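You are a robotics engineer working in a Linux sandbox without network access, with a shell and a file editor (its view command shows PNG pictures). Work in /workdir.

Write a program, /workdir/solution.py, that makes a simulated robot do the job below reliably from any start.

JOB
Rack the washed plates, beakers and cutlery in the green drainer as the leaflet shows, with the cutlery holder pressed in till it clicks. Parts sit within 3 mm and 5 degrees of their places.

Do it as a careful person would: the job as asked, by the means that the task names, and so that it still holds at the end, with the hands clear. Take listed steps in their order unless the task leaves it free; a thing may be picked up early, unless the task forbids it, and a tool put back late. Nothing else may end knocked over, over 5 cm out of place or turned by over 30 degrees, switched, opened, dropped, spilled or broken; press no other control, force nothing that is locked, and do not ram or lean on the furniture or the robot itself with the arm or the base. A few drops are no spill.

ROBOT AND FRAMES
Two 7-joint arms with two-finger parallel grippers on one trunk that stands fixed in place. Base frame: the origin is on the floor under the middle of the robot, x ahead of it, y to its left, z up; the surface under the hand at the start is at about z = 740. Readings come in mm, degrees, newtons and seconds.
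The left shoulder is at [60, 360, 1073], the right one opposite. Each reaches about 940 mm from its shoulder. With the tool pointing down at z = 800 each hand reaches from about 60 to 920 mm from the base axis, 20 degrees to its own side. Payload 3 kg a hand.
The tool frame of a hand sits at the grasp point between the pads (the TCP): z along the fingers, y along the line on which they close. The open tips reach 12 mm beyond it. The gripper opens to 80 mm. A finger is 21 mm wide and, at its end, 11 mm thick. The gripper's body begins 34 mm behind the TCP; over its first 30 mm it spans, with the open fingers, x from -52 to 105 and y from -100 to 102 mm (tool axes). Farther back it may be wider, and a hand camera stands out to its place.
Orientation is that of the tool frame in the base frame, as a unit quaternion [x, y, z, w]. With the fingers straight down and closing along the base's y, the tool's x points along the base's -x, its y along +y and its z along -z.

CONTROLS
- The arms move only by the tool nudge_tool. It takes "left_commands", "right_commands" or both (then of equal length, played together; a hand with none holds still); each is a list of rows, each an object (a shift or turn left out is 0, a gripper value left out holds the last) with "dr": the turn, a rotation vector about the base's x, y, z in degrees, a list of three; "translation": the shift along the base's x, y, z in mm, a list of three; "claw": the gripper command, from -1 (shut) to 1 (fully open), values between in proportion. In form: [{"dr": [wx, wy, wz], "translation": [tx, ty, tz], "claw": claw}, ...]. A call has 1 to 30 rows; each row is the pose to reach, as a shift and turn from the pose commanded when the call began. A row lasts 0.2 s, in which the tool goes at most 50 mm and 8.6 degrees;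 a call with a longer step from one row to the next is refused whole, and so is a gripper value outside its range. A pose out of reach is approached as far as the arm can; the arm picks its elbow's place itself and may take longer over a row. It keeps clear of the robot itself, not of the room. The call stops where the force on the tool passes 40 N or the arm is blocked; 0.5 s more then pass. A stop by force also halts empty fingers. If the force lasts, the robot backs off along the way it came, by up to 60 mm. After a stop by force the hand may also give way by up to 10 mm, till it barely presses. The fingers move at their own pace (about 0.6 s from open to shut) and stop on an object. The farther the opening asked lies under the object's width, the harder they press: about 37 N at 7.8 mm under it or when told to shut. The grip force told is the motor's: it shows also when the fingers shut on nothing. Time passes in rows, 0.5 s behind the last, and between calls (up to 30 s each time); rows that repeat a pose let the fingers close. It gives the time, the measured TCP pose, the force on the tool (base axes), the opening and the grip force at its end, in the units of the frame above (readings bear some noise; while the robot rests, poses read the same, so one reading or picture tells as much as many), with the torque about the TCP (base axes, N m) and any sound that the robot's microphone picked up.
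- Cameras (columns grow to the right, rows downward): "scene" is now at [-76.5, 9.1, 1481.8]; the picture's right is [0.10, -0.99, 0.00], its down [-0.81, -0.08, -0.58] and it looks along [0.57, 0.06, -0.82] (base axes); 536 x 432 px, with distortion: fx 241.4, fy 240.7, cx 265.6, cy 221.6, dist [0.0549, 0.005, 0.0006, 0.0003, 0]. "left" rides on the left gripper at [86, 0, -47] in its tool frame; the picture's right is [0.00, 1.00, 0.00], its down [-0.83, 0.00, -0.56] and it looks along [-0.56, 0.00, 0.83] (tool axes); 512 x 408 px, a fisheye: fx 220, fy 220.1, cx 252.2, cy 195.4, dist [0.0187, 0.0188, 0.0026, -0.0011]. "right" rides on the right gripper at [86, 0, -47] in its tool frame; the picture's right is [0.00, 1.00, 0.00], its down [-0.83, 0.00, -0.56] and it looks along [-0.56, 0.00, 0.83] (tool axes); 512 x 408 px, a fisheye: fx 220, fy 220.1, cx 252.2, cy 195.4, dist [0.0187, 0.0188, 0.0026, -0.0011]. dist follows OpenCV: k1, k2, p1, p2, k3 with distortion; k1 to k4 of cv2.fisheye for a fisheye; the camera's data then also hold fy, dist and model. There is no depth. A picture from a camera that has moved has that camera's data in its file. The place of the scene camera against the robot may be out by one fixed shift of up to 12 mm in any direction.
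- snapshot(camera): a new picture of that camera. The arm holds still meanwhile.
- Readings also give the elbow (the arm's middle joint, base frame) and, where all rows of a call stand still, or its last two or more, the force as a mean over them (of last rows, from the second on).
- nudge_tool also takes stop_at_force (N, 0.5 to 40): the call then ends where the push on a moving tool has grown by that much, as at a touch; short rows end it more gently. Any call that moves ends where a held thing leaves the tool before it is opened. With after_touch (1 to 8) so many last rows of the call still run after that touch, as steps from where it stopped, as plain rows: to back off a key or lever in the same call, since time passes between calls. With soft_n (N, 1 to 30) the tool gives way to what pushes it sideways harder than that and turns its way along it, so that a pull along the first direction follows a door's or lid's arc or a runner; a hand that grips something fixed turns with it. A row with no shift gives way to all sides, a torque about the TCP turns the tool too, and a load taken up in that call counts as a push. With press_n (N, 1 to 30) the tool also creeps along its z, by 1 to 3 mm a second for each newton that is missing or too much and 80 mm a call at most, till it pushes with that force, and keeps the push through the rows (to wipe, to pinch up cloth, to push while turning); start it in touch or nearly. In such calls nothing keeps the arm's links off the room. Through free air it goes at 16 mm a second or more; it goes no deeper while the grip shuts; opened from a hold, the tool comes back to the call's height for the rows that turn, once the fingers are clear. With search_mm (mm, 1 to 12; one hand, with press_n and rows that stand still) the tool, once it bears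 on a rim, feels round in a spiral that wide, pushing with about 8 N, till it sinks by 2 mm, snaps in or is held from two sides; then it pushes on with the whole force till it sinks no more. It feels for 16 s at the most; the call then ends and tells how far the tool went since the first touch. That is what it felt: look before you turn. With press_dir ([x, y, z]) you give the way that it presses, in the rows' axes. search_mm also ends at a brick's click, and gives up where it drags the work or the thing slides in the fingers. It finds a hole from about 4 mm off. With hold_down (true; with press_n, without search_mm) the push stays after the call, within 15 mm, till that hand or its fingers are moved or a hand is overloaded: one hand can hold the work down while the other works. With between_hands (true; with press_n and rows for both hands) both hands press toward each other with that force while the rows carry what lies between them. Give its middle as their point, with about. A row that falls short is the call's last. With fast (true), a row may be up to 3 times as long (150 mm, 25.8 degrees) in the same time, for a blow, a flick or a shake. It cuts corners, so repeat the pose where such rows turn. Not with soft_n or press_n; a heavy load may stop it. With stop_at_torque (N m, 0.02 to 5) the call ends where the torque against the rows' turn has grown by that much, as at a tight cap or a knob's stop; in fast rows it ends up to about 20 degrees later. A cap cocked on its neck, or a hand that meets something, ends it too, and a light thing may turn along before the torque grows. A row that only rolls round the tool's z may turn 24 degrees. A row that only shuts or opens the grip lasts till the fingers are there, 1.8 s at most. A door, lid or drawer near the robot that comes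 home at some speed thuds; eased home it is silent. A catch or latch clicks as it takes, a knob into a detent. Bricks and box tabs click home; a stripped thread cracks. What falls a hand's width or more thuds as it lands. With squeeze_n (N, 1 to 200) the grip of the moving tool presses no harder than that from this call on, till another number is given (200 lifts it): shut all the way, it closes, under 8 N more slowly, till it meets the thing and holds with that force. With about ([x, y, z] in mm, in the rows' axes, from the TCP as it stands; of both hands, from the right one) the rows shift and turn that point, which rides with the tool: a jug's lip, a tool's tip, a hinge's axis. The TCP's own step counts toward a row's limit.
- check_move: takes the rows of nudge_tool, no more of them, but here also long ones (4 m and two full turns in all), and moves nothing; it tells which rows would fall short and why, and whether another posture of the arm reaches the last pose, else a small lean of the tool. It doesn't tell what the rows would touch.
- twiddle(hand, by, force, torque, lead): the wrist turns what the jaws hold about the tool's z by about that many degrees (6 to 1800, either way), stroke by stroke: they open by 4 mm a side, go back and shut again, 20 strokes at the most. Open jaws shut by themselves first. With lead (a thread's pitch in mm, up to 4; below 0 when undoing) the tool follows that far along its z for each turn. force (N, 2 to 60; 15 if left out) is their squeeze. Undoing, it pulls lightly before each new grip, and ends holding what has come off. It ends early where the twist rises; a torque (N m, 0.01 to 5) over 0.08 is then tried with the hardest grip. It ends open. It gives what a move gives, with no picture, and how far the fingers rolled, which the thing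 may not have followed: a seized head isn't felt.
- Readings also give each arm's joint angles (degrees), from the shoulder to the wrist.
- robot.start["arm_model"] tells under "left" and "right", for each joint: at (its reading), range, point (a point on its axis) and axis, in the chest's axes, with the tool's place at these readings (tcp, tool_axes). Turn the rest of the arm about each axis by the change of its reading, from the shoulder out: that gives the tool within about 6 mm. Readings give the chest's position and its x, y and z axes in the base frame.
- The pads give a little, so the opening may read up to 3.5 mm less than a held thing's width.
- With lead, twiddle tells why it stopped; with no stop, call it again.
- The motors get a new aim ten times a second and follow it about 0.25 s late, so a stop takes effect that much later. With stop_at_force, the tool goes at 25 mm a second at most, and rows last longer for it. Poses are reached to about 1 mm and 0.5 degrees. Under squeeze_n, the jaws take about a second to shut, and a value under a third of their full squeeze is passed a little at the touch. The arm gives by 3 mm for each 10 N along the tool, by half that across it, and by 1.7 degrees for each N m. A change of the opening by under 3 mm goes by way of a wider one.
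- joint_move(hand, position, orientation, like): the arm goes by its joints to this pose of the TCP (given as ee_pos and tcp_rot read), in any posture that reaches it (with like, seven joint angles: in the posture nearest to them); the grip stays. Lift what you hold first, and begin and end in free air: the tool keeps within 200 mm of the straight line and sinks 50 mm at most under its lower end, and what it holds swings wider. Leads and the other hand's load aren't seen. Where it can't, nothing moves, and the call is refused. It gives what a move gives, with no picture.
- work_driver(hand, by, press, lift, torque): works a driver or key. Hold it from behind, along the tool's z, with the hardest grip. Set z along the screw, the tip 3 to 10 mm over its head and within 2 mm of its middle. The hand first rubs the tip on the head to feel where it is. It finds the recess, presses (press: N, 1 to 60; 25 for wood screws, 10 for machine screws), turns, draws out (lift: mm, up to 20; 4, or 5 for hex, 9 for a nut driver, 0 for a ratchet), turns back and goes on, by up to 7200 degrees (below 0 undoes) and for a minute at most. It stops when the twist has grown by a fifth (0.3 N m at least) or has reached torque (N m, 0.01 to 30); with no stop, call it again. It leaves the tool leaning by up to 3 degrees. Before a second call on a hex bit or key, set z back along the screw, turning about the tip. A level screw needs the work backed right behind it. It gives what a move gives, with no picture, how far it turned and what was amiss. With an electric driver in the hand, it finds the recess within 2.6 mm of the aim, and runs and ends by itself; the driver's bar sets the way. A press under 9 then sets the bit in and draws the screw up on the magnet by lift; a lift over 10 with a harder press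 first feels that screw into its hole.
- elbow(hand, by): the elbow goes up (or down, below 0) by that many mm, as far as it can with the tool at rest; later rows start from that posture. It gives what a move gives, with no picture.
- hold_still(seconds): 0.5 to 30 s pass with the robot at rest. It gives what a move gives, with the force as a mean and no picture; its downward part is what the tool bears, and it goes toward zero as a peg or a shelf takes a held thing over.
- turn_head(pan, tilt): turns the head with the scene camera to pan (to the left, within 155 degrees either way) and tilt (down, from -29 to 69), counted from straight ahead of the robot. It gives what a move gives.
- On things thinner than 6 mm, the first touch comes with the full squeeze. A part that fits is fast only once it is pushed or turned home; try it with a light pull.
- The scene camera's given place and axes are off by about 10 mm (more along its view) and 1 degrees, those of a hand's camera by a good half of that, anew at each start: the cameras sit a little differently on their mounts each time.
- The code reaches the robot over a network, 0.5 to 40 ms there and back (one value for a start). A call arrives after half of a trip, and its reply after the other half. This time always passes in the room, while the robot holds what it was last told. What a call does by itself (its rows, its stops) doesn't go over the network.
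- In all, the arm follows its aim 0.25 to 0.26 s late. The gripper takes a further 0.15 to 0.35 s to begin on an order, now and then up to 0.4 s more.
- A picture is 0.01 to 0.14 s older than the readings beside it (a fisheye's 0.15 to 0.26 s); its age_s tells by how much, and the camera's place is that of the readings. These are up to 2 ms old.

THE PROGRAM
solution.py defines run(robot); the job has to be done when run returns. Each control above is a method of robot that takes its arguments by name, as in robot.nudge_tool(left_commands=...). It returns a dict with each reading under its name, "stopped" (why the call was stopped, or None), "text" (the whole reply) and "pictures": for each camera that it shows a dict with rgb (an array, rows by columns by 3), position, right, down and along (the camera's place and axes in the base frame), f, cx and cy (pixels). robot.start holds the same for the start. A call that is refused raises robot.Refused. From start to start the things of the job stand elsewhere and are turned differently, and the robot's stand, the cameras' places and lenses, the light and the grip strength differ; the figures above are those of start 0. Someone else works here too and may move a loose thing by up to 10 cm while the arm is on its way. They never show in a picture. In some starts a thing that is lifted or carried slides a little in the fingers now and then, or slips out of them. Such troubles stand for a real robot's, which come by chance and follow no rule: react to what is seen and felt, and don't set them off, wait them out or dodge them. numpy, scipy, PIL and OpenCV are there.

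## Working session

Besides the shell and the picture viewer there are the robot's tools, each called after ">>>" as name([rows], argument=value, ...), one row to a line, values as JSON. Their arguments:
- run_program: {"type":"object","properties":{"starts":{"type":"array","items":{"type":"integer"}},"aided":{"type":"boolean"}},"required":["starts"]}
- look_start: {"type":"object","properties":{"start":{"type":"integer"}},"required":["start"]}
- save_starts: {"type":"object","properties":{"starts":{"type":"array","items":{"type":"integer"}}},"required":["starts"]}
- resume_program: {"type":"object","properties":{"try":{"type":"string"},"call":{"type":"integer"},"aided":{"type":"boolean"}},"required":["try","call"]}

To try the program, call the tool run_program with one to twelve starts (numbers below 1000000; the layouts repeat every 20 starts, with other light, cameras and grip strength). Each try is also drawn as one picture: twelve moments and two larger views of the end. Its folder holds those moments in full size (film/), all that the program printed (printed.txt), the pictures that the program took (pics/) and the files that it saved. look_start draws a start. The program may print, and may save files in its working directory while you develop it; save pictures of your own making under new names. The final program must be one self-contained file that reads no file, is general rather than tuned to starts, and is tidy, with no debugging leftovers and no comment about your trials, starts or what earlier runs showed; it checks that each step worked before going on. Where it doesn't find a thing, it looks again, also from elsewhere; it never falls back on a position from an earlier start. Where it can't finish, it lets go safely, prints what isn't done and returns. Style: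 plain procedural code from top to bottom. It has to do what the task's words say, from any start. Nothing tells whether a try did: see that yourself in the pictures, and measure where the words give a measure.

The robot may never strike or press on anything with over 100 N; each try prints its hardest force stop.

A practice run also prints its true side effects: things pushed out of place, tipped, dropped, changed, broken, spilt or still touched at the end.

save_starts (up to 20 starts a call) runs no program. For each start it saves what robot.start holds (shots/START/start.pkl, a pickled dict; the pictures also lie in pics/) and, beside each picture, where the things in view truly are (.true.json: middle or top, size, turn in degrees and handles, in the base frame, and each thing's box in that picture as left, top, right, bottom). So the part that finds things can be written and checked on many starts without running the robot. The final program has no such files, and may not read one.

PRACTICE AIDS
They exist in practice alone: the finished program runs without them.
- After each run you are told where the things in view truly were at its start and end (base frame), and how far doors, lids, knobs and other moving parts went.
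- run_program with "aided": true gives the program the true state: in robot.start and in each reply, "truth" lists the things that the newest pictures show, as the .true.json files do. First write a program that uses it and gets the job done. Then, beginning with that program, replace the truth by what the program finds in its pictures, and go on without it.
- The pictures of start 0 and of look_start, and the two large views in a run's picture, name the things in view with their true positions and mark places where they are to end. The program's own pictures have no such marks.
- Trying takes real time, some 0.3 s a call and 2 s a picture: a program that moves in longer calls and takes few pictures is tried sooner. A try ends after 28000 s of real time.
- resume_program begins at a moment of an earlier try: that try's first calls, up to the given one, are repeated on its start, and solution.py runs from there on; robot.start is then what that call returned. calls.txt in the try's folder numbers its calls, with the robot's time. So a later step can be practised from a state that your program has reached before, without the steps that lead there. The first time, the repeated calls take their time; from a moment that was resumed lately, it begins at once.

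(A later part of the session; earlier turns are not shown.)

```bash
cd /workdir; cat src/a_base.py src/b_shapes.py src/c_motion.py
```

```text
"""Racks the plates, beakers and cutlery in the green drainer, as its leaflet shows.

Lengths are in mm, angles in degrees. A pose is a 4 x 4 matrix in the base frame.
A step that goes wrong raises RuntimeError; the part is then found afresh and tried again.
"""
import re
from functools import cache
from itertools import islice, product, takewhile, tee
from time import process_time

import cv2
import numpy as np
from scipy.fft import fft2, ifft2
from scipy.linalg import inv
from scipy.ndimage import gaussian_filter1d, map_coordinates, maximum_filter
from scipy.optimize import least_squares
from scipy.spatial import ConvexHull
from scipy.spatial.transform import Rotation

STATE = {}  # the robot, its latest readings and what is known of the scene


# ---------------------------------------------------------------- poses

X, Y, Z = np.eye(3)


def unit(v):
    return v / (np.linalg.norm(v, axis=-1, keepdims=True) + 1e-12)


def shift(*v):
    T = np.eye(4)
    T[:3, 3] = np.hstack(v)
    return T


def turn(axis, degrees=1.0):
    T = np.eye(4)
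    T[:3, :3] = Rotation.from_rotvec(np.multiply(axis, degrees), degrees=True).as_matrix()
    return T


def frame(origin, z, x):
    """The pose at origin with that z axis and its x axis as near to x as can be."""
    z = unit(z)
    y = unit(np.cross(z, x))
    T = shift(origin)
    T[:3, :3] = np.column_stack([np.cross(y, z), y, z])
    return T


def apply(T, points):
    return np.asarray(points) @ T[:3, :3].T + T[:3, 3]


def moved(T, step):
    """T shifted by step[:3] and turned about its own origin by step[3:], in base axes."""
    return shift(T[:3, 3] + step[:3]) @ turn(step[3:]) @ shift(-T[:3, 3]) @ T


def difference(A, B):
    """The step that takes pose A to pose B."""
    spin = Rotation.from_matrix(B[:3, :3] @ A[:3, :3].T).as_rotvec(degrees=True)
    return np.r_[B[:3, 3] - A[:3, 3], spin]


def angle(a, b):
    return np.degrees(np.arccos(np.clip(unit(a) @ unit(b), -1, 1)))


def bearing(v):
    return np.degrees(np.arctan2(v[1], v[0]))


# ---------------------------------------------------------------- shapes

def line(a, b, spacing=5):
    count = int(np.ceil(np.linalg.norm(np.subtract(b, a)) / spacing)) + 1
    return np.linspace(a, b, count)


def ring(radius, height, count):
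    a = np.arange(count) * 2 * np.pi / count
    return np.column_stack([radius * np.cos(a), radius * np.sin(a), np.full(count, height)])


def lathe(profile, count):
    """Points on the surface that a (radius, height) profile sweeps round the z axis."""
    section = np.vstack([line(a, b, 7) for a, b in zip(profile, profile[1:])])
    return np.vstack([ring(r, z, count) for r, z in np.unique(section, axis=0)])


def sheet(a, b, c, spacing=8):
    """Points on the parallelogram with corner a and its neighbours b and c."""
    return (line(a, b, spacing)[:, None] + line(a, c, spacing) - a).reshape(-1, 3)


def cutlery_outlines(length, bowl_length, bowl_width, _):
    """Round the handle, which rises along z from the origin, and round the rim of the bowl."""
    side = line([3.3, 0, length - bowl_length - 4], [4.2, 0, 0], 4)
    rim = ring(1, 0, 40)[:, [0, 2, 1]] * [bowl_width / 2, 0, bowl_length / 2]
    return np.vstack([side, side[::-1] * [-1, 1, 1]]), rim + (length - bowl_length / 2) * Z


def cutlery_pieces(kind):
    """The handle, and the bowl with its hollow toward +y."""
    length, bowl_length, bowl_width, depth = CUTLERY[kind]
    dome = lathe(ring(1, 0, 28)[:8, :2], 32)[:, [0, 2, 1]]
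    dome *= [bowl_width / 2, -depth, bowl_length / 2]
    handle = np.vstack([OUTLINES[kind][0] + side * Y for side in (0, -2)])
    return [handle, dome + (length - bowl_length / 2) * Z]


def holder_pieces():
    cup = lathe([(11, -31.5), (16.7, 36.8), (16, 37.5)], 32)
    base = np.vstack([sheet([-64, -17, z], [64, -17, z], [-64, 17, z]) for z in (-37.5, -32)])
    web = np.vstack([sheet([-44, y, -32], [44, y, -32], [-44, y, 17.5]) for y in (-1.5, 1.5)])
    return [cup + x * X for x in CUPS] + [base, web]


def hull(points):
    return points[ConvexHull(points).vertices]


def drainer_shape():
    corners = [(-120, -165, 38), (120, -165, 38), (120, 165, 38), (-120, 165, 38)]
    rim = [sheet(a, b, np.multiply(a, [1, 1, 0])) for a, b in zip(corners, corners[1:] + corners)]
    floor = sheet([-120, -165, 20], [120, -165, 20], [-120, 165, 20], 12)
    dividers = [sheet([-72, y, 20], [72, y, 20], [-72, y, 88]) for y in DIVIDERS]
    pegs = [lathe([(24, 20), (6, 80)], 12) + [x, PEG_ROW, 0] for x in (-73, 0, 73)]
    rests = [line([-92, -225, 7], [5, -225, 7]), line([-157, -226, 19], [-113, -226, 19])]
    return np.vstack(rim + [floor] + dividers + pegs + rests)


def leaflet_shape():
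    """A leaning card and its prop; the origin is the middle of the card's foot."""
    return np.vstack([sheet([x, -214, 0], [x, 214, 0], [134, -214, 265], 9) for x in (0, 193)])


# The drainer's frame lies under its middle, on the board, with the plate slots toward +y.
DIVIDERS = 151.7 - 34.4 * np.arange(5)
PEG_ROW, SOCKET_ROW, FLOOR, BOARD_THICKNESS = -50, -132, 20, 10
CUPS = (44.5, 0, -44.5)
# The board, the drainer's floor and the two cutlery rests: middle, half sizes and height.
LEVELS = [(0, 65, 180, 485, 0), (0, 0, 115, 160, FLOOR), (-43.5, -225, 49, 4, 8),
          (-135, -226, 22, 4, 19)]

# Plates have z toward the hollow, beakers toward the closed end, the holder toward the mouths.
CUTLERY = {"spoon": (150, 47, 33, 10), "ladle": (185, 48, 48, 21)}
NECKS = {"spoon": 92, "ladle": 123.5}  # how far up the handle the fingers just miss the bowl
OUTLINES = {kind: cutlery_outlines(*sizes) for kind, sizes in CUTLERY.items()}
PIECES = {
    "plate": [lathe([(0, -13), (42, -13), (56, 6)], 64),
              lathe([(56, 6), (75, 10.5), (75, 12.5)], 64)],
    "beaker": [lathe([(29, -41), (29, -39), (23.4, 39.5), (22, 41), (0, 41)], 40)],
    "holder": holder_pieces(),
    "spoon": cutlery_pieces("spoon"),
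    "ladle": cutlery_pieces("ladle"),
    "drainer": [drainer_shape()],
    "leaflet": [leaflet_shape()],
    "pedestal": [lathe([(75, -333), (75, -80)], 32)],
}
SHAPES = {kind: np.vstack(pieces) for kind, pieces in PIECES.items()}
HULLS = {kind: [hull(piece) for piece in pieces] for kind, pieces in PIECES.items()}

# The leaflet's steps in their order: each part's kind, colour and place in the drainer's frame.
PARTS = {
    "first lime plate": ("plate", "lime", shift(0, 136, 95) @ turn(X, 86)),
    "blue plate": ("plate", "blue", shift(0, 102, 95) @ turn(X, 86)),
    "second lime plate": ("plate", "lime", shift(0, 68, 95) @ turn(X, 86)),
    "pink plate": ("plate", "pink", shift(0, 34, 95) @ turn(X, 86)),
    "purple beaker": ("beaker", "purple", shift(0, PEG_ROW, FLOOR + 41)),
    "yellow beaker": ("beaker", "yellow", shift(73, PEG_ROW, FLOOR + 41)),
    "orange beaker": ("beaker", "orange", shift(-73, PEG_ROW, FLOOR + 41)),
    "cutlery holder": ("holder", "teal", shift(0, SOCKET_ROW, FLOOR + 37.5)),
    "far spoon": ("spoon", None, shift(CUPS[0], SOCKET_ROW + 2.5, FLOOR + 6) @ turn(X, 10.3)),
    "near spoon": ("spoon", None, shift(CUPS[2], SOCKET_ROW + 2.5, FLOOR + 6) @ turn(X, 10.3)),
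    "ladle": ("ladle", None, shift(CUPS[1], SOCKET_ROW + 2.5, FLOOR + 6) @ turn(X, 10.3)),
}

DOWN, HALF_TURN = turn(Y, 180), turn(Z, 180)
CAMERA_MOUNT = frame([86, 0, -47], np.array([-0.562, 0, 0.827]), Y)


@cache
def hand_boxes(opening):
    """The hand as boxes in the tool frame, each a pose and half sizes; the fingers come first."""
    finger = [(shift(0, 6, 2.5), (10.5, 6, 9.5)), (shift(0, 12, -8) @ turn(X, 25), (10.5, 6, 16)),
              (shift(0, 19, -27), (10.5, 9, 7))]
    boxes = [(side @ shift(0, opening / 2, 0) @ T, half) for T, half in finger
             for side in (np.eye(4), HALF_TURN)]
    return boxes + [(shift(0, 0, -72), (29, 104, 40)), (shift(-41, 0, -62), (12, 21, 21)),
                    (CAMERA_MOUNT @ shift(0, 4, -20), (16, 15, 15)),
                    (shift(55, 0, -83), (26, 6, 15)), (shift(0, 0, -135), (16, 100, 23)),
                    (shift(0, 0, -186), (44, 44, 74))]


def box_points(boxes):
    """The corners of the boxes, and the middles of their edges and faces."""
    cube = np.mgrid[-1:2, -1:2, -1:2].reshape(3, -1).T
    return np.vstack([apply(T, cube * half) for T, half in boxes])


def box_distance(boxes, points):
    """How far each point lies outside the boxes; below zero inside."""
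    gaps = np.array([np.abs(apply(inv(T), points)) - half for T, half in boxes])
    return (np.linalg.norm(np.maximum(gaps, 0), axis=2) + np.minimum(gaps.max(2), 0)).min(0)


def ground(points):
    """The height of the drainer's floor, the cutlery rests, the board or the table under points."""
    local = apply(inv(STATE["drainer"]), points)
    heights = -BOARD_THICKNESS
    for x, y, half_x, half_y, height in LEVELS:
        over = (np.abs(local[..., 0] - x) < half_x) & (np.abs(local[..., 1] - y) < half_y)
        heights = np.where(over, height, heights)
    return STATE["drainer"][2, 3] + heights


def obstacles(*without):
    """Points on everything that is known to stand on the table."""
    return np.vstack([np.zeros((0, 3))] + [
        apply(T, SHAPES[kind]) for name, (kind, T) in STATE["things"].items()
        if name not in without])


def clearance(tool, boxes, points):
    """The least gap from the boxes, with the tool at that pose, to the points; 30 at the most."""
    corners = apply(tool, box_points(boxes))
    close = np.all((points > corners.min(0) - 30) & (points < corners.max(0) + 30), axis=1)
    return box_distance(boxes, apply(inv(tool), points[close])).min(initial=30)


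def height_over_ground(tool, boxes):
    corners = apply(tool, box_points(boxes))
    return (corners[:, 2] - ground(corners)).min()


# ---------------------------------------------------------------- the arms

SIDE = {"left": 1, "right": -1}
OTHER = {"left": "right", "right": "left"}
JOINT_LIMITS = np.array([(-164, -99, -164, 6, -164, -33, -209),
                         (164, 99, 164, 174, 164, 179, 119)])
USEFUL_LIMITS = np.array([(-150, -65, -150, 0, -158, -28, -203),
                          (150, 90, 150, 220, 158, 150, 113)])
REST = np.array([-40, -26, 0, 144, 0, 62, -40])
WRIST_BOX = [(np.eye(4), (52, 75, 52))]


def call(control, **arguments):
    """Runs a control of the robot; keeps its readings, and whether the holder has clicked in."""
    robot = STATE["robot"]
    try:
        reply = getattr(robot, control)(**arguments)
    except robot.Refused as refusal:
        raise RuntimeError(f"{control} was refused: {refusal}")
    STATE["readings"].update(reply)
    for sound in re.findall(r"heard:.*\b(snap|click|pop)\b", reply["text"]):
        STATE["clicked"] = sound != "pop"
    return reply


def reading(hand, name):
    return np.array(STATE["readings"][f"{hand}_{name}"], float)


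def tool_pose(hand):
    T = shift(reading(hand, "ee_pos"))
    T[:3, :3] = Rotation.from_quat(reading(hand, "tcp_rot")).as_matrix()
    return T


def shoulder(hand):
    return np.array([60, 360 * SIDE[hand], STATE["readings"]["chest position"][2]])


def mirrored(hand, T):
    """The left arm is the right one's mirror image."""
    mirror = np.diag([1, -SIDE[hand], 1, 1])
    return mirror @ T @ mirror


def links(hand, q):
    """The poses of the wrist and the tool at these joint angles."""
    elbow = turn(Z, q[0]) @ turn(Y, q[1]) @ turn(Z, q[2]) @ shift(82.5, 0, 316) @ turn(Y, q[3])
    wrist = elbow @ shift(-82.5, 0, 384) @ turn(Z, q[4])
    tool = wrist @ turn(Y, q[5]) @ shift(-88, 0, 207) @ turn(Z, q[6])
    return [shift(shoulder(hand)) @ mirrored(hand, T) for T in (wrist, tool)]


def spun(v, radians, i, j):
    """The vectors, given as a list of their components, turned from axis i toward axis j."""
    c, s, v = np.cos(radians), np.sin(radians), list(v)
    v[i], v[j] = c * v[i] - s * v[j], s * v[i] + c * v[j]
    return v


def postures(hand, T):
    """Rows of joint angles that all put the tool at T, and for each the wrist's span.

    For each roll of the hand, the base is followed from the tool back to the shoulder.
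    """
    base = inv(mirrored(hand, shift(-shoulder(hand)) @ T))
    q7 = np.radians(np.tile(np.arange(-204, 114, 3), 2))
    x, y, z = spun(base[:3, 3] + 207 * Z, q7, 0, 1)
    x = x - 88
    span = np.sqrt(x ** 2 + y ** 2 + z ** 2)
    with np.errstate(invalid="ignore"):
        q4 = 0.46700 + np.arccos((span ** 2 - 260924.5) / 256545)
        across, _, along = spun([82.5, 0, 316], -q4, 2, 0)
        bend = np.arccos((along + 384) / np.hypot(x, z)) * np.repeat([1, -1], len(q7) // 2)
    q6 = np.arctan2(x, -z) + bend
    side = np.sign(82.5 - across)
    q5 = -np.arctan2(side * y, side * spun([x, y, z], q6, 2, 0)[0])
    axes = base[:3, [0, 2], None]
    for q, i, j in ((q7, 0, 1), (q6, 2, 0), (q5, 0, 1), (q4, 2, 0)):
        axes = spun(axes, q, i, j)
    q3 = np.arctan(-axes[1][1] / (axes[0][1] + 1e-12))
    axes = spun(axes, q3, 0, 1)
    q2 = np.arctan2(-axes[0][1], axes[2][1])
    q1 = -np.arctan2(axes[1][0], spun(axes, q2, 2, 0)[0][0])
    exists = np.isfinite(q1)
    return np.degrees([q1, q2, q3, q4, q5, q6, q7]).T[exists], span[exists]


def best_posture(hand, T):
    """The best joint angles for a tool pose, elbow up, and their comfort.

    Comfort is the room to the arm's limits, roughly in mm; below zero it is out of reach.
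    """
    q, span = postures(hand, T)
    if not len(q):
        return REST, -100
    swing = np.degrees(np.arcsin(np.sin(np.radians(q[:, 1:3])).prod(1)))
    flipped = np.interp(np.abs(q[:, 4]), [45, 80], [28, 0])
    room = np.min([3 * np.minimum(q - USEFUL_LIMITS[0], USEFUL_LIMITS[1] - q).min(1),
                   3 * (50 - np.abs(swing)), 3 * (q[:, 5] + flipped), 712 - span, span - 216], 0)
    room = np.minimum(room, np.hypot(*(apply(T, -207 * Z) - shoulder(OTHER[hand]))[:2]) - 300)
    cost = (150 / (np.maximum(room, 0) + 10) + 100 * (room <= 0)
            + (swing / 8) ** 2 + (q[:, 4] / 40) ** 2 + (q[:, 2] / 30) ** 2)
    return q[cost.argmin()], room[cost.argmin()]


def comfort(hand, T):
    return best_posture(hand, T)[1]


def posture_near(hand, q, T):
    """The joint angles close to q that bring the tool as near to T as their limits allow."""
    def errors(p):
        return np.r_[difference(links(hand, p)[1], T) * [1, 1, 1, 3, 3, 3], (p - q) / 10]

    low, high = JOINT_LIMITS + [[2], [-2]]
    return least_squares(errors, np.clip(q, low + 1, high - 1), bounds=(low, high), max_nfev=25).x


def keep_out(hand, T):
    """The pose, pushed outward if it would fold the arm too tightly."""
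    flange = apply(T, -207 * Z) - shoulder(hand)
    lack = 88 + np.sqrt(max(230 ** 2 - flange[2] ** 2, 150 ** 2)) - np.hypot(*flange[:2])
    return shift(max(lack, 0) * unit(flange * [1, 1, 0])) @ T


def is_free(hand, tool, opening, points, margin):
    """Whether the hand can take that pose, clear of the points and the ground."""
    boxes = hand_boxes(opening)
    if (height_over_ground(tool, boxes[:6]) < 0.5
            or height_over_ground(tool, boxes[6:]) < min(margin, 5)):
        return False
    q, room = best_posture(hand, tool)
    if room <= 0 or clearance(tool, boxes, points) < margin:
        return False
    wrist = links(hand, q)[0]
    return min(clearance(wrist, WRIST_BOX, points), height_over_ground(wrist, WRIST_BOX)) > 10


# ---------------------------------------------------------------- short moves

def send(hand, rows, **options):
    """One call of nudge_tool. Gives the reason why it ended early, if it did."""
    reply = call("nudge_tool", **{hand + "_commands": rows}, **options)
    return reply["stopped"] or "out of reach" * ("out of reach" in reply["text"])


def rows_to(hand, poses):
    """The poses as rows of nudge_tool."""
    steps = [difference(tool_pose(hand), T).tolist() for T in poses]
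    return [{"translation": step[:3], "dr": step[3:]} for step in steps]


def paced(way, step):
    """Poses along the way, about a step apart and closer at both ends."""
    legs = np.array([difference(a, b) for a, b in zip(way, way[1:])])
    rows_for = np.maximum(np.linalg.norm(legs[:, :3], axis=1) / step,
                          np.linalg.norm(legs[:, 3:], axis=1) / min(7, step / 3)) + 1e-6
    marks = np.r_[0, np.cumsum(rows_for)]
    count = int(np.ceil(marks[-1])) + (marks[-1] > 1)
    pace = np.minimum(np.minimum(np.arange(count) + 1, count - np.arange(count)), 2)
    progress = np.interp(np.cumsum(pace) / pace.sum() * marks[-1], marks, np.arange(len(way)))
    leg = np.minimum(progress.astype(int), len(legs) - 1)
    return [moved(way[i], legs[i] * (p - i)) for i, p in zip(leg, progress)]


def set_opening(hand, opening, **options):
    """Moves the fingers alone, and gives the opening that they reach."""
    for _ in range(3):
        if not send(hand, [{"claw": min(opening / 40 - 1, 1.0)}], **options):
            break
    return float(reading(hand, "grip_width"))


def check_grip(hand):
    if reading(hand, "grip_width") < 1.6:
        STATE["held"][hand] = None
        raise RuntimeError("it slipped out of the fingers")


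def check_stop(hand, why):
    """Raises the reason why a move ended early, unless the move can go on."""
    if "left the tool" in why:
        set_opening(hand, 0)
        check_grip(hand)
    elif why and why != "out of reach":
        raise RuntimeError(why)


def follow(hand, way, step=30, rest=1, **options):
    """Moves through the poses, easing in and out. Tells whether a touch ended the move."""
    goal = way[-1]
    for _ in range(5):
        way = paced([tool_pose(hand)] + way, step) + [goal] * rest
        why = send(hand, rows_to(hand, way[:30]), **options)
        if "as much as was asked" in why or ("stop_at_force" in options and "its limit" in why):
            return True
        check_stop(hand, why)
        gaps = [np.linalg.norm(difference(tool_pose(hand), T)) for T in way[:30] + [goal]]
        way = way[np.argmin(gaps) + 1 if why else 30:] or [goal]
        if len(way) <= rest and gaps[-1] < 10:
            return False
    if gaps[-1] > 10:
        raise RuntimeError(f"the {hand} hand fell short of its pose")
    return False


def settle(hand, goal):
    """Takes out what a move has left over."""
    for _ in range(4):
        error = difference(tool_pose(hand), goal)
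        if np.linalg.norm(error[:3]) < 0.8 and np.linalg.norm(error[3:]) < 0.4:
            return
        follow(hand, [goal])


# ---------------------------------------------------------------- long moves

def cells(points):
    return tuple(np.clip(points[:, :2] / 10 + [50, 120], 0, [199, 239]).astype(int).T)


def skyline(reach):
    """A map of how high things stand, or may stand, within reach of each place."""
    heights = np.full((200, 240), STATE["drainer"][2, 3] + 85, np.float32)
    points = obstacles("left pedestal", "right pedestal")
    np.maximum.at(heights, cells(points), points[:, 2])
    return cv2.dilate(heights, cv2.getStructuringElement(cv2.MORPH_ELLIPSE, (reach // 5 + 1,) * 2))


def headroom(hand, q, heights):
    """The gap from the wrist, the hand and its load down to the skyline."""
    wrist, tool = links(hand, q)
    points = [apply(wrist, box_points(WRIST_BOX)), apply(tool, box_points(hand_boxes(80)))]
    if load := STATE["held"][hand]:
        points.append(apply(tool @ load["pose"], SHAPES[PARTS[load["name"]][0]]))
    points = np.vstack(points)
    return (points[:, 2] - heights[cells(points)]).min()


def raised(hand, q, gap):
    """Postures that take the tool straight up from q, till it has that gap over all near it."""
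    ladder, heights = [q], skyline(50)
    while (lack := gap - headroom(hand, ladder[-1], heights)) > 0 and len(ladder) < 6:
        T = shift(0, 0, min(lack + 10, 140)) @ links(hand, ladder[-1])[1]
        ladder.append(posture_near(hand, ladder[-1], keep_out(hand, T)))
    return ladder


def inward_lean(hand, q):
    """By how many degrees the tool points back toward its own shoulder."""
    wrist, tool = links(hand, q)
    return 90 - angle(tool[:3, 2], (shoulder(hand) - wrist[:3, 3]) * [1, 1, 0])


def across(hand, start, goal, depth=4):
    """Postures after start that lead to the goal in short, straight steps over the skyline.

    The elbow opens where it has to swing far, or where the hand would tip toward the robot.
    """
    direct, heights = np.linspace(start, goal, 32), skyline(30)
    leans = np.array([inward_lean(hand, q) for q in direct])
    excess = leans - max(leans[0], leans[-1], 20)
    lacks = np.maximum([10 - headroom(hand, q, heights) for q in direct], 5 * (excess - 10))
    if lacks.max() < 0 or depth == 0:
        return list(np.linspace(start, goal, int(np.abs(goal - start)[:6].max() / 65) + 2)[1:])
    via = direct[lacks.argmax()]
    via[3] -= max(excess[lacks.argmax()], abs(goal[2] - start[2]) / 2.5 - 10, 0)
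    via = raised(hand, via, 50)[-1]
    return across(hand, start, via, depth - 1) + across(hand, via, goal, depth - 1)


def swing_to(hand, q, splits=2):
    """One move by the joints. If that is refused: in halves, and at last by the tool's poses."""
    T, steps = links(hand, q)[1], np.linspace(reading(hand, "joint angles"), q, 5)
    try:
        why = call("joint_move", hand=hand, position=T[:3, 3].tolist(), like=q.tolist(),
                   orientation=Rotation.from_matrix(T[:3, :3]).as_quat().tolist())["stopped"]
    except RuntimeError:
        if splits:
            swing_to(hand, steps[2], splits - 1)
            swing_to(hand, q, splits - 1)
        else:
            follow(hand, [links(hand, step)[1] for step in steps[1:]])
        return
    if why:
        check_stop(hand, why)
        swing_to(hand, q, splits)


def change_posture(hand, goal):
    """Takes the arm up and across by its joints, and then feels its way down to the goal."""
    up, down = raised(hand, reading(hand, "joint angles"), 20), raised(hand, goal, 20)[::-1]
    for q in up[1:] + across(hand, up[-1], down[0]):
        swing_to(hand, q)
    if follow(hand, [links(hand, q)[1] for q in down[1:] or down], step=10, stop_at_force=10):
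        raise RuntimeError("the hand met something")


def park(hand):
    """Takes the hand up to its own side, out of the other arm's way."""
    if np.abs(reading(hand, "joint angles") - REST).max() > 12:
        change_posture(hand, REST)


def posture_for(hand, way):
    """Joint angles for the way's first pose, from which the arm can follow the rest."""
    for anchor in np.argsort([comfort(hand, T) for T in way]):
        q = best_posture(hand, way[anchor])[0]
        if abs(q[1]) < 8:  # the first and third joint then turn about nearly the same axis
            q = np.r_[q[0] + q[2], q[1], 0, q[3:]]
        chain = [posture_near(hand, q, way[anchor])]
        for T in way[:anchor][::-1]:
            chain.insert(0, posture_near(hand, chain[0], T))
        for T in way[anchor + 1:]:
            chain.append(posture_near(hand, chain[-1], T))
        if all(np.linalg.norm(difference(links(hand, q)[1], T)) < 3 for q, T in zip(chain, way)):
            return chain[0]
    raise RuntimeError(f"the {hand} arm has no posture for that")


def travel(hand, way):
    """Brings the hand to the way's first pose, in a posture in which it can follow the rest."""
    q = posture_for(hand, way)
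    park(OTHER[hand])
    change_posture(hand, q)
    if way[1:]:
        verdict = call("check_move", **{hand + "_commands": rows_to(hand, way[1:])})["text"]
        if "every row is in reach" not in verdict:
            raise RuntimeError(f"the {hand} arm cannot go on from there")
```

```bash
cd /workdir; sed -n 1,27p src/i_plan.py; echo ......; sed -n 96,259p src/i_plan.py; cat src/j_skills.py
```

```text
# ---------------------------------------------------------------- choosing a grasp and a place

# A plate that is pinched by its wall hangs in the tool frame like this.
HANGING_PLATE = frame([0, -15, 60.5], np.array([0, -0.934, -0.358]), X)


def grasp(cost, tool, opening, width, release, squeeze=200, hanging=None):
    """A way to hold a part: the tool in the part's frame, and the part in the tool's afterward."""
    return {"cost": cost, "tool": tool, "opening": opening, "width": width, "release": release,
            "squeeze": squeeze, "pivots": hanging is not None,
            "pose": inv(tool) if hanging is None else hanging}


def plate_grasps(T):
    """A flat plate is pinched across its wall and swings upright; a steep one as it stands."""
    for spin in range(0, 360, 15):
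        for flip, cost in ((np.eye(4), 0), (HALF_TURN, 15)):
            if T[2, 2] > 0.6:
                for lean, radius, height, width in ((10, 60.5, 5.3, 27), (0, 59, 3.5, 30)):
                    tool = turn(Z, spin) @ shift(0, radius, height) @ turn(X, -lean) @ DOWN @ flip
                    yield grasp(cost + 25 * (lean == 0), tool, 44, width, 20,
                                hanging=flip @ HANGING_PLATE)
            elif T[2, 2] > -0.8:
                yield grasp(cost, turn(Z, spin) @ inv(HANGING_PLATE) @ flip, 17, 5, 17)


......

def heights_over(kind, racks):
    """How high over its place a part is brought, and from where on it is lowered slowly."""
    heights = {"plate": (165, 78), "beaker": (95, 66), "holder": (40, 20)}
    return heights.get(kind, (90, 76)) if racks else (40, 15)


def can_take(hand, way, name, T, margin):
    tool, points = T @ way["tool"], obstacles(name)
    own = apply(T, SHAPES[PARTS[name][0]])
    return (all(is_free(hand, pose, way["opening"], points, margin)
                for pose in way_in(hand, tool)[::-1])
            and clearance(tool, hand_boxes(way["opening"])[6:], own) > 3)


def rack_places(name, hold):
    """The part's place in the drainer, in each turn that the leaflet leaves free, best first."""
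    kind, _, place = PARTS[name]
    place = STATE["drainer"] @ place
    if kind in CUTLERY:
        return [shift(0, 0, drop) @ place for drop in range(0, 12, 3)]
    if kind != "plate" and hold["pose"][2, 2] > -0.9:
        return []
    if kind == "holder":
        return [place, place @ HALF_TURN]
    if kind == "plate":  # it passes the dividers upright, and leans back once it is let go
        place = shift(-2 * STATE["drainer"][:3, 1]) @ place @ turn(X, 3)
    poses, tool = [place @ turn(Z, spin) for spin in range(0, 360, 5)], inv(hold["pose"])
    if kind == "plate":
        poses = [T for T in poses if (T @ tool)[2, 2] < 0]
        return [min(poses, key=lambda T: abs((T @ tool)[2, 0]))]
    return sorted(poses, key=lambda T: abs((T @ tool)[1, 1]))[:38]


def free_spots(name, radius):
    """Level places on the board or table with nothing within the radius, nearest the part first."""
    D, points = STATE["drainer"], obstacles(name)[::2, :2]
    spots = apply(D, sheet([-130, -500, 0], [270, -500, 0], [-130, 520, 0], 25))
    spots[:, 2] = ground(spots)
    for hand in SIDE:
        spots = spots[np.linalg.norm((spots - shoulder(hand))[:, :2], axis=1) > 350]
    spots = spots[np.argsort(np.linalg.norm((spots - STATE["last seen"][name])[:, :2], axis=1))]
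    return list(islice((spot for spot in spots if np.ptp(ground(spot + ring(radius, 0, 12))) < 1
                        and np.linalg.norm(points - spot[:2], axis=1).min() > radius + 12), 60))


def resting(kind, T, spot):
    """The pose T moved so that the part stands on the ground at the spot."""
    T = shift(spot - middle_of(kind, T)) @ T
    return shift(0, 0, sinkage(kind, T)[0]) @ T


def upright_places(hand, name, hold):
    """Where a beaker or the holder can be stood up for a better grasp."""
    kind = PARTS[name][0]
    lowest = apply(inv(hold["pose"]), box_points(hand_boxes(80)))[:, 2].min()
    if kind != "plate" and lowest > SHAPES[kind][:, 2].min() - BOARD_THICKNESS + 3:
        for spot in free_spots(name, 36 if kind == "beaker" else 66):
            poses = [resting(kind, turn(Z, yaw), spot) for yaw in range(0, 360, 30)]
            yield from sorted(poses, key=lambda T: -comfort(hand, T @ inv(hold["pose"])))[:4]


def cutlery_places(name, hold):
    """Where a piece of cutlery can be laid beside the drainer, as low as the fingertips go."""
    kind, D, others = PARTS[name][0], STATE["drainer"], obstacles(name, "drainer")
    for heading, y, x in product((-90, -45, 0), (-365, -330, 270), range(15, 140, 30)):
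        bowl, turned_over = apply(D, [x, y, 0]), hold["pose"][2, 1] > 0
        T = lying_pose(kind, bowl, bearing(D[:3, 0]) + heading, turned_over)
        gap = height_over_ground(T @ inv(hold["pose"]), hand_boxes(20)[:2])
        if clearance(T, [(shift(0, 0, 95), (26, 30, 100))], others) > 6:
            yield shift(0, 0, max(1.5 - gap, 0)) @ T


def lying_places(name, hold):
    """Where a beaker or the holder can be laid down with its top toward an arm."""
    kind = PARTS[name][0]
    T = inv(frame(np.zeros(3), -inv(hold["pose"])[:3, 2] * [1, 1, 0], Z))
    if kind in ("beaker", "holder"):
        radius, taper = (52, 4) if kind == "beaker" else (76, 0)
        for spot, yaw in product(free_spots(name, radius)[::2], (0, 40, -40, 80, -80)):
            toward = bearing(shoulder(nearer_hand(spot)) - spot)
            yield resting(kind, turn(Z, toward + yaw) @ turn(Y, taper) @ T, spot)


def can_place(hand, name, hold, place, spare=0):
    """Whether the hand can set the part down there and get away, with that much room to spare."""
    tool, points = place @ inv(hold["pose"]), obstacles(name)
    ways_out = (backed(tool, 30), shift(0, 0, 70) @ backed(tool, 30), shift(0, 0, 70) @ tool)
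    return all(is_free(hand, pose, hold["release"] + 2 * spare, points, 1.5 + spare / 2)
               for pose in [tool] + [keep_out(hand, pose) for pose in ways_out])


def cost_of(hand, way, kind, T, least):
    """How poor a way to take a part at that pose is; endless if it has not that least comfort."""
    tool = T @ way["tool"]
    q, ease = best_posture(hand, tool)
    if ease <= least:
        return np.inf
    poses = way_in(hand, tool)[:2] + way_up(hand, way, T, tool)[-1:]
    others, eases = zip(*(best_posture(hand, pose) for pose in poses))
    if min(eases) <= 0 or eases[1] <= least:
        return np.inf
    ease, swing = min(ease, *eases), np.abs(others - q)[:, 4:].max()
    failures = sum(np.exp(-np.linalg.norm(difference(tool, tried)) / 30)
                   for taker, tried in STATE["failed grasps"] if taker == hand)
    crossing = (hand != nearer_hand(T[:3, 3])) * max(30, abs(T[1, 3]) / 4)
    return (way["cost"] + 2 * max(30 - ease, 0) + 25 * failures + crossing + swing / 5
            + np.abs(q[4:] - REST[4:]).sum() / 20 + 60 * abs(tool[2, 1]) * (kind == "beaker"))


def ways_to_take(name, T, least, tiers=(True, False)):
    """The hands and grasps that can take the part at that pose; the plain and roomy ones first."""
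    kind = PARTS[name][0]
    ways = [way for way in grasps_of(kind, T)
            if (T @ way["tool"])[2, 2] < (-0.2 if kind in CUTLERY else -0.55)
            and abs((T @ way["tool"])[2, 1]) < 0.5]
    for plain in tiers:
        options = [(cost_of(hand, way, kind, T, least), hand, way)
                   for hand, way in product(SIDE, ways) if (way["cost"] < 40) == plain]
        options.sort(key=lambda option: option[0])
        for margin in (8, 2.5):
            yield from islice(((hand, way) for cost, hand, way in options
                               if cost < np.inf and can_take(hand, way, name, T, margin)), 40)


def choose_place(hand, name, hold, stage):
    """A place to which that hand can bring the part, or None.

    Stage 0 is its place in the drainer. From a place of stage 1 it can be racked with a new
    grasp, and from one of stage 2 it can be brought to stage 1.
    """
    if stage == 0:
        places = [(T, comfort(hand, T @ inv(hold["pose"]))) for T in rack_places(name, hold)]
        places = [(T, ease) for T, ease in places if ease > 0]
        spares = (10, 6, 3, 0) if PARTS[name][0] == "beaker" else (0,)
        return next((T for least, spare, (T, ease) in product((40, 0), spares, places)
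                     if ease > least and can_place(hand, name, hold, T, spare)), None)
    if stage == 2:
        places = lying_places(name, hold)
    elif PARTS[name][0] in CUTLERY:
        places = cutlery_places(name, hold)
    else:
        places = upright_places(hand, name, hold)
    places = (T for T in places if comfort(hand, T @ inv(hold["pose"])) > 35
              and can_place(hand, name, hold, T))
    for T in for_a_while(places, 20):
        onward = for_a_while(islice(ways_to_take(name, T, 35, [stage == 1]), 10), 10)
        if any(choose_place(taker, name, way, stage - 1) is not None for taker, way in onward):
            return T
    return None


def choose_grasp(name):
    """The hand and grasp that bring the part to its place, or else a step nearer to it."""
    kind, T = STATE["things"][name]
    if kind in ("plate", "beaker") and abs(T[2, 2]) < 0.9:
        T = frame(T[:3, 3], T[:3, 2], Z)
        remember(name, T)
    for least, stages in ((22 if kind in CUTLERY else 10, 2), (0, 3)):
        for stage, ways in enumerate(tee(ways_to_take(name, T, least), stages)):
            for hand, way in for_a_while(ways, 30):
                if choose_place(hand, name, way, stage) is not None:
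                    return hand, way
    raise RuntimeError("there is no way to take it")

# ---------------------------------------------------------------- taking and placing

def approach(name):
    """Brings a hand over the part and looks again from there. Gives the hand and the grasp."""
    kind, view = PARTS[name][0], find(name)
    for _ in range(3):
        hand, way = choose_grasp(name)
        T = STATE["things"][name][1]
        tool = T @ way["tool"]
        STATE["failed grasps"].append((hand, tool))
        set_opening(hand, way["opening"])
        travel(hand, way_in(hand, tool) + way_up(hand, way, T, tool))
        seen, share = refit(name, T, [view, snap(hand)])
        if share < 0.35 or np.linalg.norm(middle_of(kind, seen) - middle_of(kind, T)) > 12:
            break
        remember(name, seen)
        if np.linalg.norm(difference(T, seen)[3:]) < 8:
            return hand, way
    raise RuntimeError("it is no longer where it was")


def reach_in(hand, tool, beyond):
    """Brings the open fingers to the grasp, or by touch as far beyond it as they can go."""
    if follow(hand, [backed(tool, 30)], stop_at_force=8):
        raise RuntimeError("the hand met something")
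    settle(hand, backed(tool, 30))
    touched = (follow(hand, [backed(tool, 3)], step=6, stop_at_force=5)
               or follow(hand, [backed(tool, -beyond)], step=1.5, stop_at_force=2.5))
    if apply(inv(tool), tool_pose(hand)[:3, 3])[2] < -4:
        raise RuntimeError("the hand met something")
    if touched:
        follow(hand, [backed(tool_pose(hand), 0.7)])


def take(name):
    """Finds the part, grips it and lifts it."""
    hand, way = approach(name)
    T = STATE["things"][name][1]
    tool = T @ way["tool"]
    reach_in(hand, tool, 5 * way["pivots"])
    tool = tool_pose(hand)
    width = set_opening(hand, 0, squeeze_n=way["squeeze"])
    if abs(width - way["width"]) > 3 + way["width"] / 6:
        raise RuntimeError(f"the fingers closed to {width:.0f} mm")
    del STATE["things"][name]
    pose = way["pose"] if way["pivots"] else inv(tool) @ T
    lifted = way_up(hand, way, T, tool)
    STATE["held"][hand] = way | {"name": name, "pose": pose, "as taken": pose,
                                 "way up": [tool] + lifted}
    if way["pivots"]:
        swing_up(hand, tool, lifted)
    else:
        follow(hand, lifted, step=15)
    check_grip(hand)


def swing_up(hand, tool, arc):
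    """Lifts a plate along the arc, so that it turns upright in the fingers."""
    follow(hand, arc[:2], step=9)
    if reading(hand, "grip_width") > 27:
        follow(hand, [tool], step=9)
        STATE["held"][hand] = None
        raise RuntimeError("it does not turn in the fingers")
    follow(hand, arc[2:], step=12)


def measure_in_hand(hand):
    """Notes how a plate, a beaker or the holder really lies in the fingers."""
    hold, tool, view = STATE["held"][hand], tool_pose(hand), snap(hand)
    T, share = refit(hold["name"], tool @ hold["as taken"], [view], held=True)
    if share < 0.7:
        T, share = max((T, share), refit(hold["name"], T, [view], held=True), key=lambda f: f[1])
    if share < 0.35:
        raise RuntimeError("it cannot be made out in the fingers")
    hold["pose"] = inv(tool) @ T


def check_bowl(hand):
    """Makes sure that a piece of cutlery, whose handle is hidden, still lies as it was taken."""
    hold = STATE["held"][hand]
    name, T = hold["name"], tool_pose(hand) @ hold["pose"]
    seen, share = refit(name, T, [snap(hand)], held=True)
    aside = np.linalg.norm(apply(inv(T), bowl_of(PARTS[name][0], seen))[:2])
    leeway = 1 + STATE["tries"][name] / 5
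    if share * leeway < 0.35 or aside > 1.9 * leeway:
        raise RuntimeError("it has slid in the fingers")


def destination(hand):
    """Where the held part goes next, and whether that is its place in the drainer."""
    hold = STATE["held"][hand]
    for stage in range(3):
        place = choose_place(hand, hold["name"], hold, stage)
        if place is not None:
            return place, stage == 0
    raise RuntimeError("there is no way to put it down")


def press(hand, **search):
    """Presses the holder down into its socket, unless it has clicked in already."""
    if not STATE["clicked"]:
        call("nudge_tool", **{hand + "_commands": [{}] * 8}, press_n=28, **search)


def press_ends(hand):
    """Presses with the fingertips on each end cup of the holder in turn, till it clicks."""
    place, tool = STATE["drainer"] @ PARTS["cutlery holder"][2], tool_pose(hand)
    set_opening(hand, 20)
    for x in CUPS[::2] * 2:
        if not STATE["clicked"]:
            on_rim = shift(apply(place, [x, 0, 49.5]) - tool[:3, 3]) @ tool
            follow(hand, [backed(on_rim, 30)], step=15)
            settle(hand, backed(on_rim, 30))
            follow(hand, [on_rim], step=3, stop_at_force=3)
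            press(hand)
            follow(hand, [backed(tool_pose(hand), 45)], step=15)


def draw_back(hand):
    """Draws open fingers a little way back along their own direction, and then up."""
    clear = backed(tool_pose(hand), 30)
    follow(hand, [clear, keep_out(hand, shift(0, 0, 35) @ clear)], step=15, rest=2)


def let_go(hand):
    hold = STATE["held"][hand]
    set_opening(hand, max(hold["release"], reading(hand, "grip_width") + 5))
    STATE["held"][hand] = None
    remember(hold["name"], tool_pose(hand) @ hold["pose"])
    draw_back(hand)


def bring_over(hand):
    """Carries the held part over its destination. Gives the tool's pose for letting go."""
    hold = STATE["held"][hand]
    kind = PARTS[hold["name"]][0]
    place, racks = destination(hand)
    for _ in range(3):
        rise = shift(0, 0, heights_over(kind, racks)[0])
        tool = place @ inv(hold["pose"])
        above = keep_out(hand, rise @ tool)
        travel(hand, [above, tool, backed(tool, 30)])
        check_grip(hand)
        if kind not in CUTLERY:
            measure_in_hand(hand)
            place, racks = destination(hand)
        elif racks:
            check_bowl(hand)
        tool = place @ inv(hold["pose"])
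        if np.linalg.norm(difference(above, keep_out(hand, rise @ tool))) < 50:
            return tool, racks
    raise RuntimeError("it keeps shifting in the fingers")


def put(hand):
    """Lowers the held part into its destination and lets go. Tells whether that is the drainer."""
    kind = PARTS[STATE["held"][hand]["name"]][0]
    tool, racks = bring_over(hand)
    aside = STATE["drainer"][:3, 1] * 4 * (kind == "plate")
    above, entry = (shift(aside + height * Z) @ tool for height in heights_over(kind, racks))
    follow(hand, [keep_out(hand, above), entry], step=15)
    settle(hand, entry)
    way = [shift(aside + 52 * Z) @ tool, shift(38 * Z) @ tool] if kind == "plate" else []
    graze, touch = (6, 4) if kind == "plate" else (3.5, 2.5)
    beyond = 0 if kind in CUTLERY and not racks else 14  # the fingertips would meet the board first
    if not follow(hand, way + [shift(0, 0, 6) @ tool], step=5, stop_at_force=graze):
        follow(hand, [shift(0, 0, -beyond) @ tool], step=2, stop_at_force=touch)
    check_grip(hand)
    if tool_pose(hand)[2, 3] - tool[2, 3] > 12:
        raise RuntimeError("it does not go down")
    if racks and kind in CUTLERY:
        check_bowl(hand)
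    if racks and kind == "holder":
        press(hand)
    let_go(hand)
    STATE["failed grasps"].clear()
    if racks and kind == "holder" and not STATE["clicked"]:
        press_ends(hand)
    return racks


def put_back(hand):
    """Sets the held part down by touch, back along the way it was lifted."""
    way = STATE["held"][hand]["way up"][::-1]
    travel(hand, way)
    follow(hand, way[1:] + [shift(0, 0, -1) @ way[-1]], step=4, stop_at_force=4)
    let_go(hand)


def set_down(hand):
    """Lowers the held part by touch where it is."""
    tool = tool_pose(hand)
    follow(hand, [shift(0, 0, ground(tool[:3, 3]) - tool[2, 3]) @ tool], step=5, stop_at_force=4)
    let_go(hand)
```

```bash
cd /workdir; cat src/k_job.py; cat dev/drop2.py
```

```text
# ---------------------------------------------------------------- checking

def misfit(name, T):
    """How far a part is from its place, in mm and degrees; a single view tells height badly."""
    place = STATE["drainer"] @ PARTS[name][2]
    return np.linalg.norm((T - place)[:3, 3] * [1, 1, 0.5]), angle(T[:3, 2], place[:3, 2])


def shows_in_place(name, view):
    """Whether the view bears out that the part sits in its place."""
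    kind, _, place = PARTS[name]
    place = STATE["drainer"] @ place
    if kind in CUTLERY:
        T, score = fit_standing(kind, place, view)
        sits = score > 0.27 and misfit(name, T)[1] < 8
    else:
        eye, d, outward = outline(view, name, place[:3, 3], 10)
        T, share = fit_shape(kind, place, [(eye, d, outward)], True, 1, (3, 2, 1, 1, 0.7, 0.7))
        off, askew = misfit(name, T)
        sits = (share > 0.3 and off < (3 if kind == "plate" else 2.5) and askew < 5
                and np.mean(silhouette_gaps(kind, T, eye, d)[0] > 2.5) < 0.12)
    if sits:
        remember(name, T)
    return sits


def sits_right(name, views):
    """Whether the part is in its place, by the views at hand or by new ones, which it adds."""
    kind, _, place = PARTS[name]
    place = STATE["drainer"] @ place
    if kind == "holder":
        if STATE["clicked"]:
            remember(name, place)
        return STATE["clicked"]
    if kind in CUTLERY:
        target, sides = bowl_of(kind, place), [(-90, 65, 150), (-50, 65, 150), (-130, 65, 150)]
    else:
        headings = (-40, 0, -90) if kind == "plate" else (60, 0, -40)
        target, sides = place[:3, 3], [(heading, 72, 230) for heading in headings]
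    if any(shows_in_place(name, view) for view in views):
        return True
    for side in sides:
        views.append(look("left" if kind == "plate" else "right", target, *side))
        if shows_in_place(name, views[-1]):
            return True
    return False


def review():
    """Looks at all that has been racked once more; what has been disturbed is to be done again."""
    views = []
    for name in reversed(PARTS):
        if name in STATE["racked"] and not sits_right(name, views):
            print(f"{name}: it is no longer in its place")
            STATE["racked"].discard(name)


# ---------------------------------------------------------------- the job

STEPS = [[name for name in PARTS if PARTS[name][0] in kinds]
         for kinds in (["plate"], ["beaker"], ["holder"], CUTLERY)]
TRIES, MOST_SECONDS, MOST_COMPUTING = 12, 2400, 1800


def recover():
    """Draws the hands away from whatever they touch, after a step has gone wrong."""
    for hand in SIDE:
        tool = tool_pose(hand)
        try:
            if STATE["held"][hand]:
                rise = np.clip(STATE["drainer"][2, 3] + 300 - tool[2, 3], 0, 80)
                follow(hand, [keep_out(hand, shift(0, 0, rise) @ tool)], step=15)
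            elif tool[2, 3] < STATE["drainer"][2, 3] + 220:
                set_opening(hand, max(reading(hand, "grip_width") + 6, 18))
                draw_back(hand)
        except RuntimeError as trouble:
            print(f"{hand} hand: {trouble}")


def attempt(label, action, *arguments):
    """Runs an action and gives its result; after trouble it frees the hands and gives None."""
    try:
        return action(*arguments)
    except RuntimeError as trouble:
        print(f"{label}: {trouble}")
        STATE["trouble"] = str(trouble)
        recover()
        return None


def empty_hands():
    """Puts back whatever a hand still holds."""
    for hand in SIDE:
        for action in (put_back, put_back, set_down):
            if STATE["held"][hand]:
                attempt(f"{hand} hand", action, hand)


def rack(name):
    """Takes a part and puts it down, in the drainer if it can. Tells whether it sits there."""
    known = STATE["things"].get(name)
    if known and misfit(name, known[1])[0] < 12 and sits_right(name, []):
        return True
    attempt(name, take, name)
    for hand, _ in product(SIDE, range(1 if PARTS[name][0] in CUTLERY else 3)):
        if STATE["held"][hand] and attempt(name, put, hand):
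            return sits_right(name, [])
    return False


def swap_with_twin(name):
    """Lets two loose parts that look alike change names, so that the other is tried next."""
    known = STATE["things"]
    for other in PARTS:
        if (other != name and PARTS[other][:2] == PARTS[name][:2] and other not in STATE["racked"]
                and name in known and other in known):
            mine, theirs = known[name][1], known[other][1]
            remember(name, theirs)
            remember(other, mine)


def do_step(names):
    """Racks the parts of one step. Plates go in from the back; of others, any that can be had."""
    tries = STATE["tries"]
    while todo := [name for name in names if name not in STATE["racked"] and tries[name] < TRIES]:
        name = todo[0] if PARTS[todo[0]][0] == "plate" else min(todo, key=lambda n: tries[n] // 3)
        STATE["trouble"] = ""
        if (any(STATE["held"].values()) or STATE["readings"]["clock"] > MOST_SECONDS
                or process_time() - STATE["began"] > MOST_COMPUTING):
            return
        if attempt(name, rack, name):
            STATE["racked"].add(name)
        empty_hands()
        if "no way" in STATE["trouble"]:
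            swap_with_twin(name)
        tries[name] += 3 if re.search("not found|no way", STATE["trouble"]) else 1


def survey():
    """Finds the drainer, the leaflet, the cutlery and, roughly, the other parts."""
    scene, views = find_drainer()
    find_leaflet(views)
    for name, (_, colour, _) in PARTS.items():
        if colour:
            seen = [place for place in sightings(scene, name) if all(
                np.linalg.norm(place - other) > 30 for other in STATE["last seen"].values())]
            if seen:
                STATE["last seen"][name] = seen[0]
    rests = apply(STATE["drainer"], [-60, -290, 0])
    note_cutlery(look("right", rests, 20, 85, 210), rests)
    return True


def note_loose_parts():
    """Finds the beakers and the holder, so that no part is set down with a hand in their way."""
    for name in STEPS[1] + STEPS[2]:
        if name not in STATE["things"]:
            attempt(name, find, name)


def do_job():
    """Goes through the leaflet's steps; after each, all that is racked is looked over."""
    for count in range(1, len(STEPS) + 1):
        if count == len(STEPS) and "cutlery holder" not in STATE["racked"]:
            return
        if count == 2:
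            note_loose_parts()
        for _ in range(3):
            for names in STEPS[:count]:
                do_step(names)
            racked = set(STATE["racked"])
            attempt("review", review)
            if STATE["racked"] == racked:
                break


def run(robot):
    STATE.update(robot=robot, readings=dict(robot.start), drainer=shift(450, 0, 750), things={},
                 gains={}, mounts=dict.fromkeys(SIDE, CAMERA_MOUNT), held=dict.fromkeys(SIDE),
                 racked=set(), clicked=False, tries=dict.fromkeys(PARTS, 0), began=process_time())
    STATE["last seen"], STATE["failed grasps"] = {}, []
    for hand in SIDE:
        STATE["things"][hand + " pedestal"] = ("pedestal", shift(shoulder(hand)))
    if attempt("survey", survey) or attempt("survey", survey):
        do_job()
    empty_hands()
    for hand in SIDE:
        attempt(f"{hand} hand", park, hand)
    missing = [name for name in PARTS if name not in STATE["racked"]]
    print("Not done: " + ", ".join(missing) if missing else "Everything is racked.")
import os; os.environ['OMP_NUM_THREADS']=os.environ['OPENBLAS_NUM_THREADS']='1'
exec(open('/workdir/dev/off.py').read())
np.set_printoptions(precision=0,suppress=True,linewidth=200)
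def variants(kind):
    for spin,slant,height,side in product(range(0,360,15),(30,45,60,75,90,110,130,150),(24,12,0,-14,-28),(1,-1)):
        tool=turn(Z,spin)@shift(0,0,height)@turn(Y,side*slant)@DOWN; w=52-height/7
        if kind=='plain': yield tool,74
        if kind=='narrow': yield tool,w+8
        if kind=='shallow': yield backed(tool,6),74
        if kind=='both': yield backed(tool,6),w+8
def rim():
    for spin,slant,flip in product(range(0,360,15),(-60,-45,45,60),(np.eye(4),HALF_TURN)):
        yield turn(Z,spin)@shift(0,27.5,-33)@turn(Y,slant)@flip,20
for p in sorted(glob.glob('/workdir/dev/v/fail_beaker_*.pkl')):
    f,name,T=pickle.load(open(p,'rb')); st=pickle.load(open(f,'rb')); STATE.clear(); STATE.update(st); STATE['failed grasps']=[]
    T=frame(T[:3,3],T[:3,2],Z); remember(name,T); out={}
    for v in ('plain','narrow','shallow','both','rim'):
        c=[0,0]
        for tool,op in (rim() if v=='rim' else variants(v)):
            W=T@tool
            if W[2,2]<-0.55 and abs(W[2,1])<0.72:
                if any(can_take(h,{'tool':tool,'opening':op},name,T,2.5) for h in SIDE): c[int(abs(W[2,1])>=0.5)]+=1
        out[v]=c
    print(p[-10:-4],apply(inv(STATE['drainer']),T[:3,3]),round(bearing(T[:3,2])),apply(inv(STATE['things']['leaflet'][1]),T[:3,3])[:2],out,flush=True)
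```

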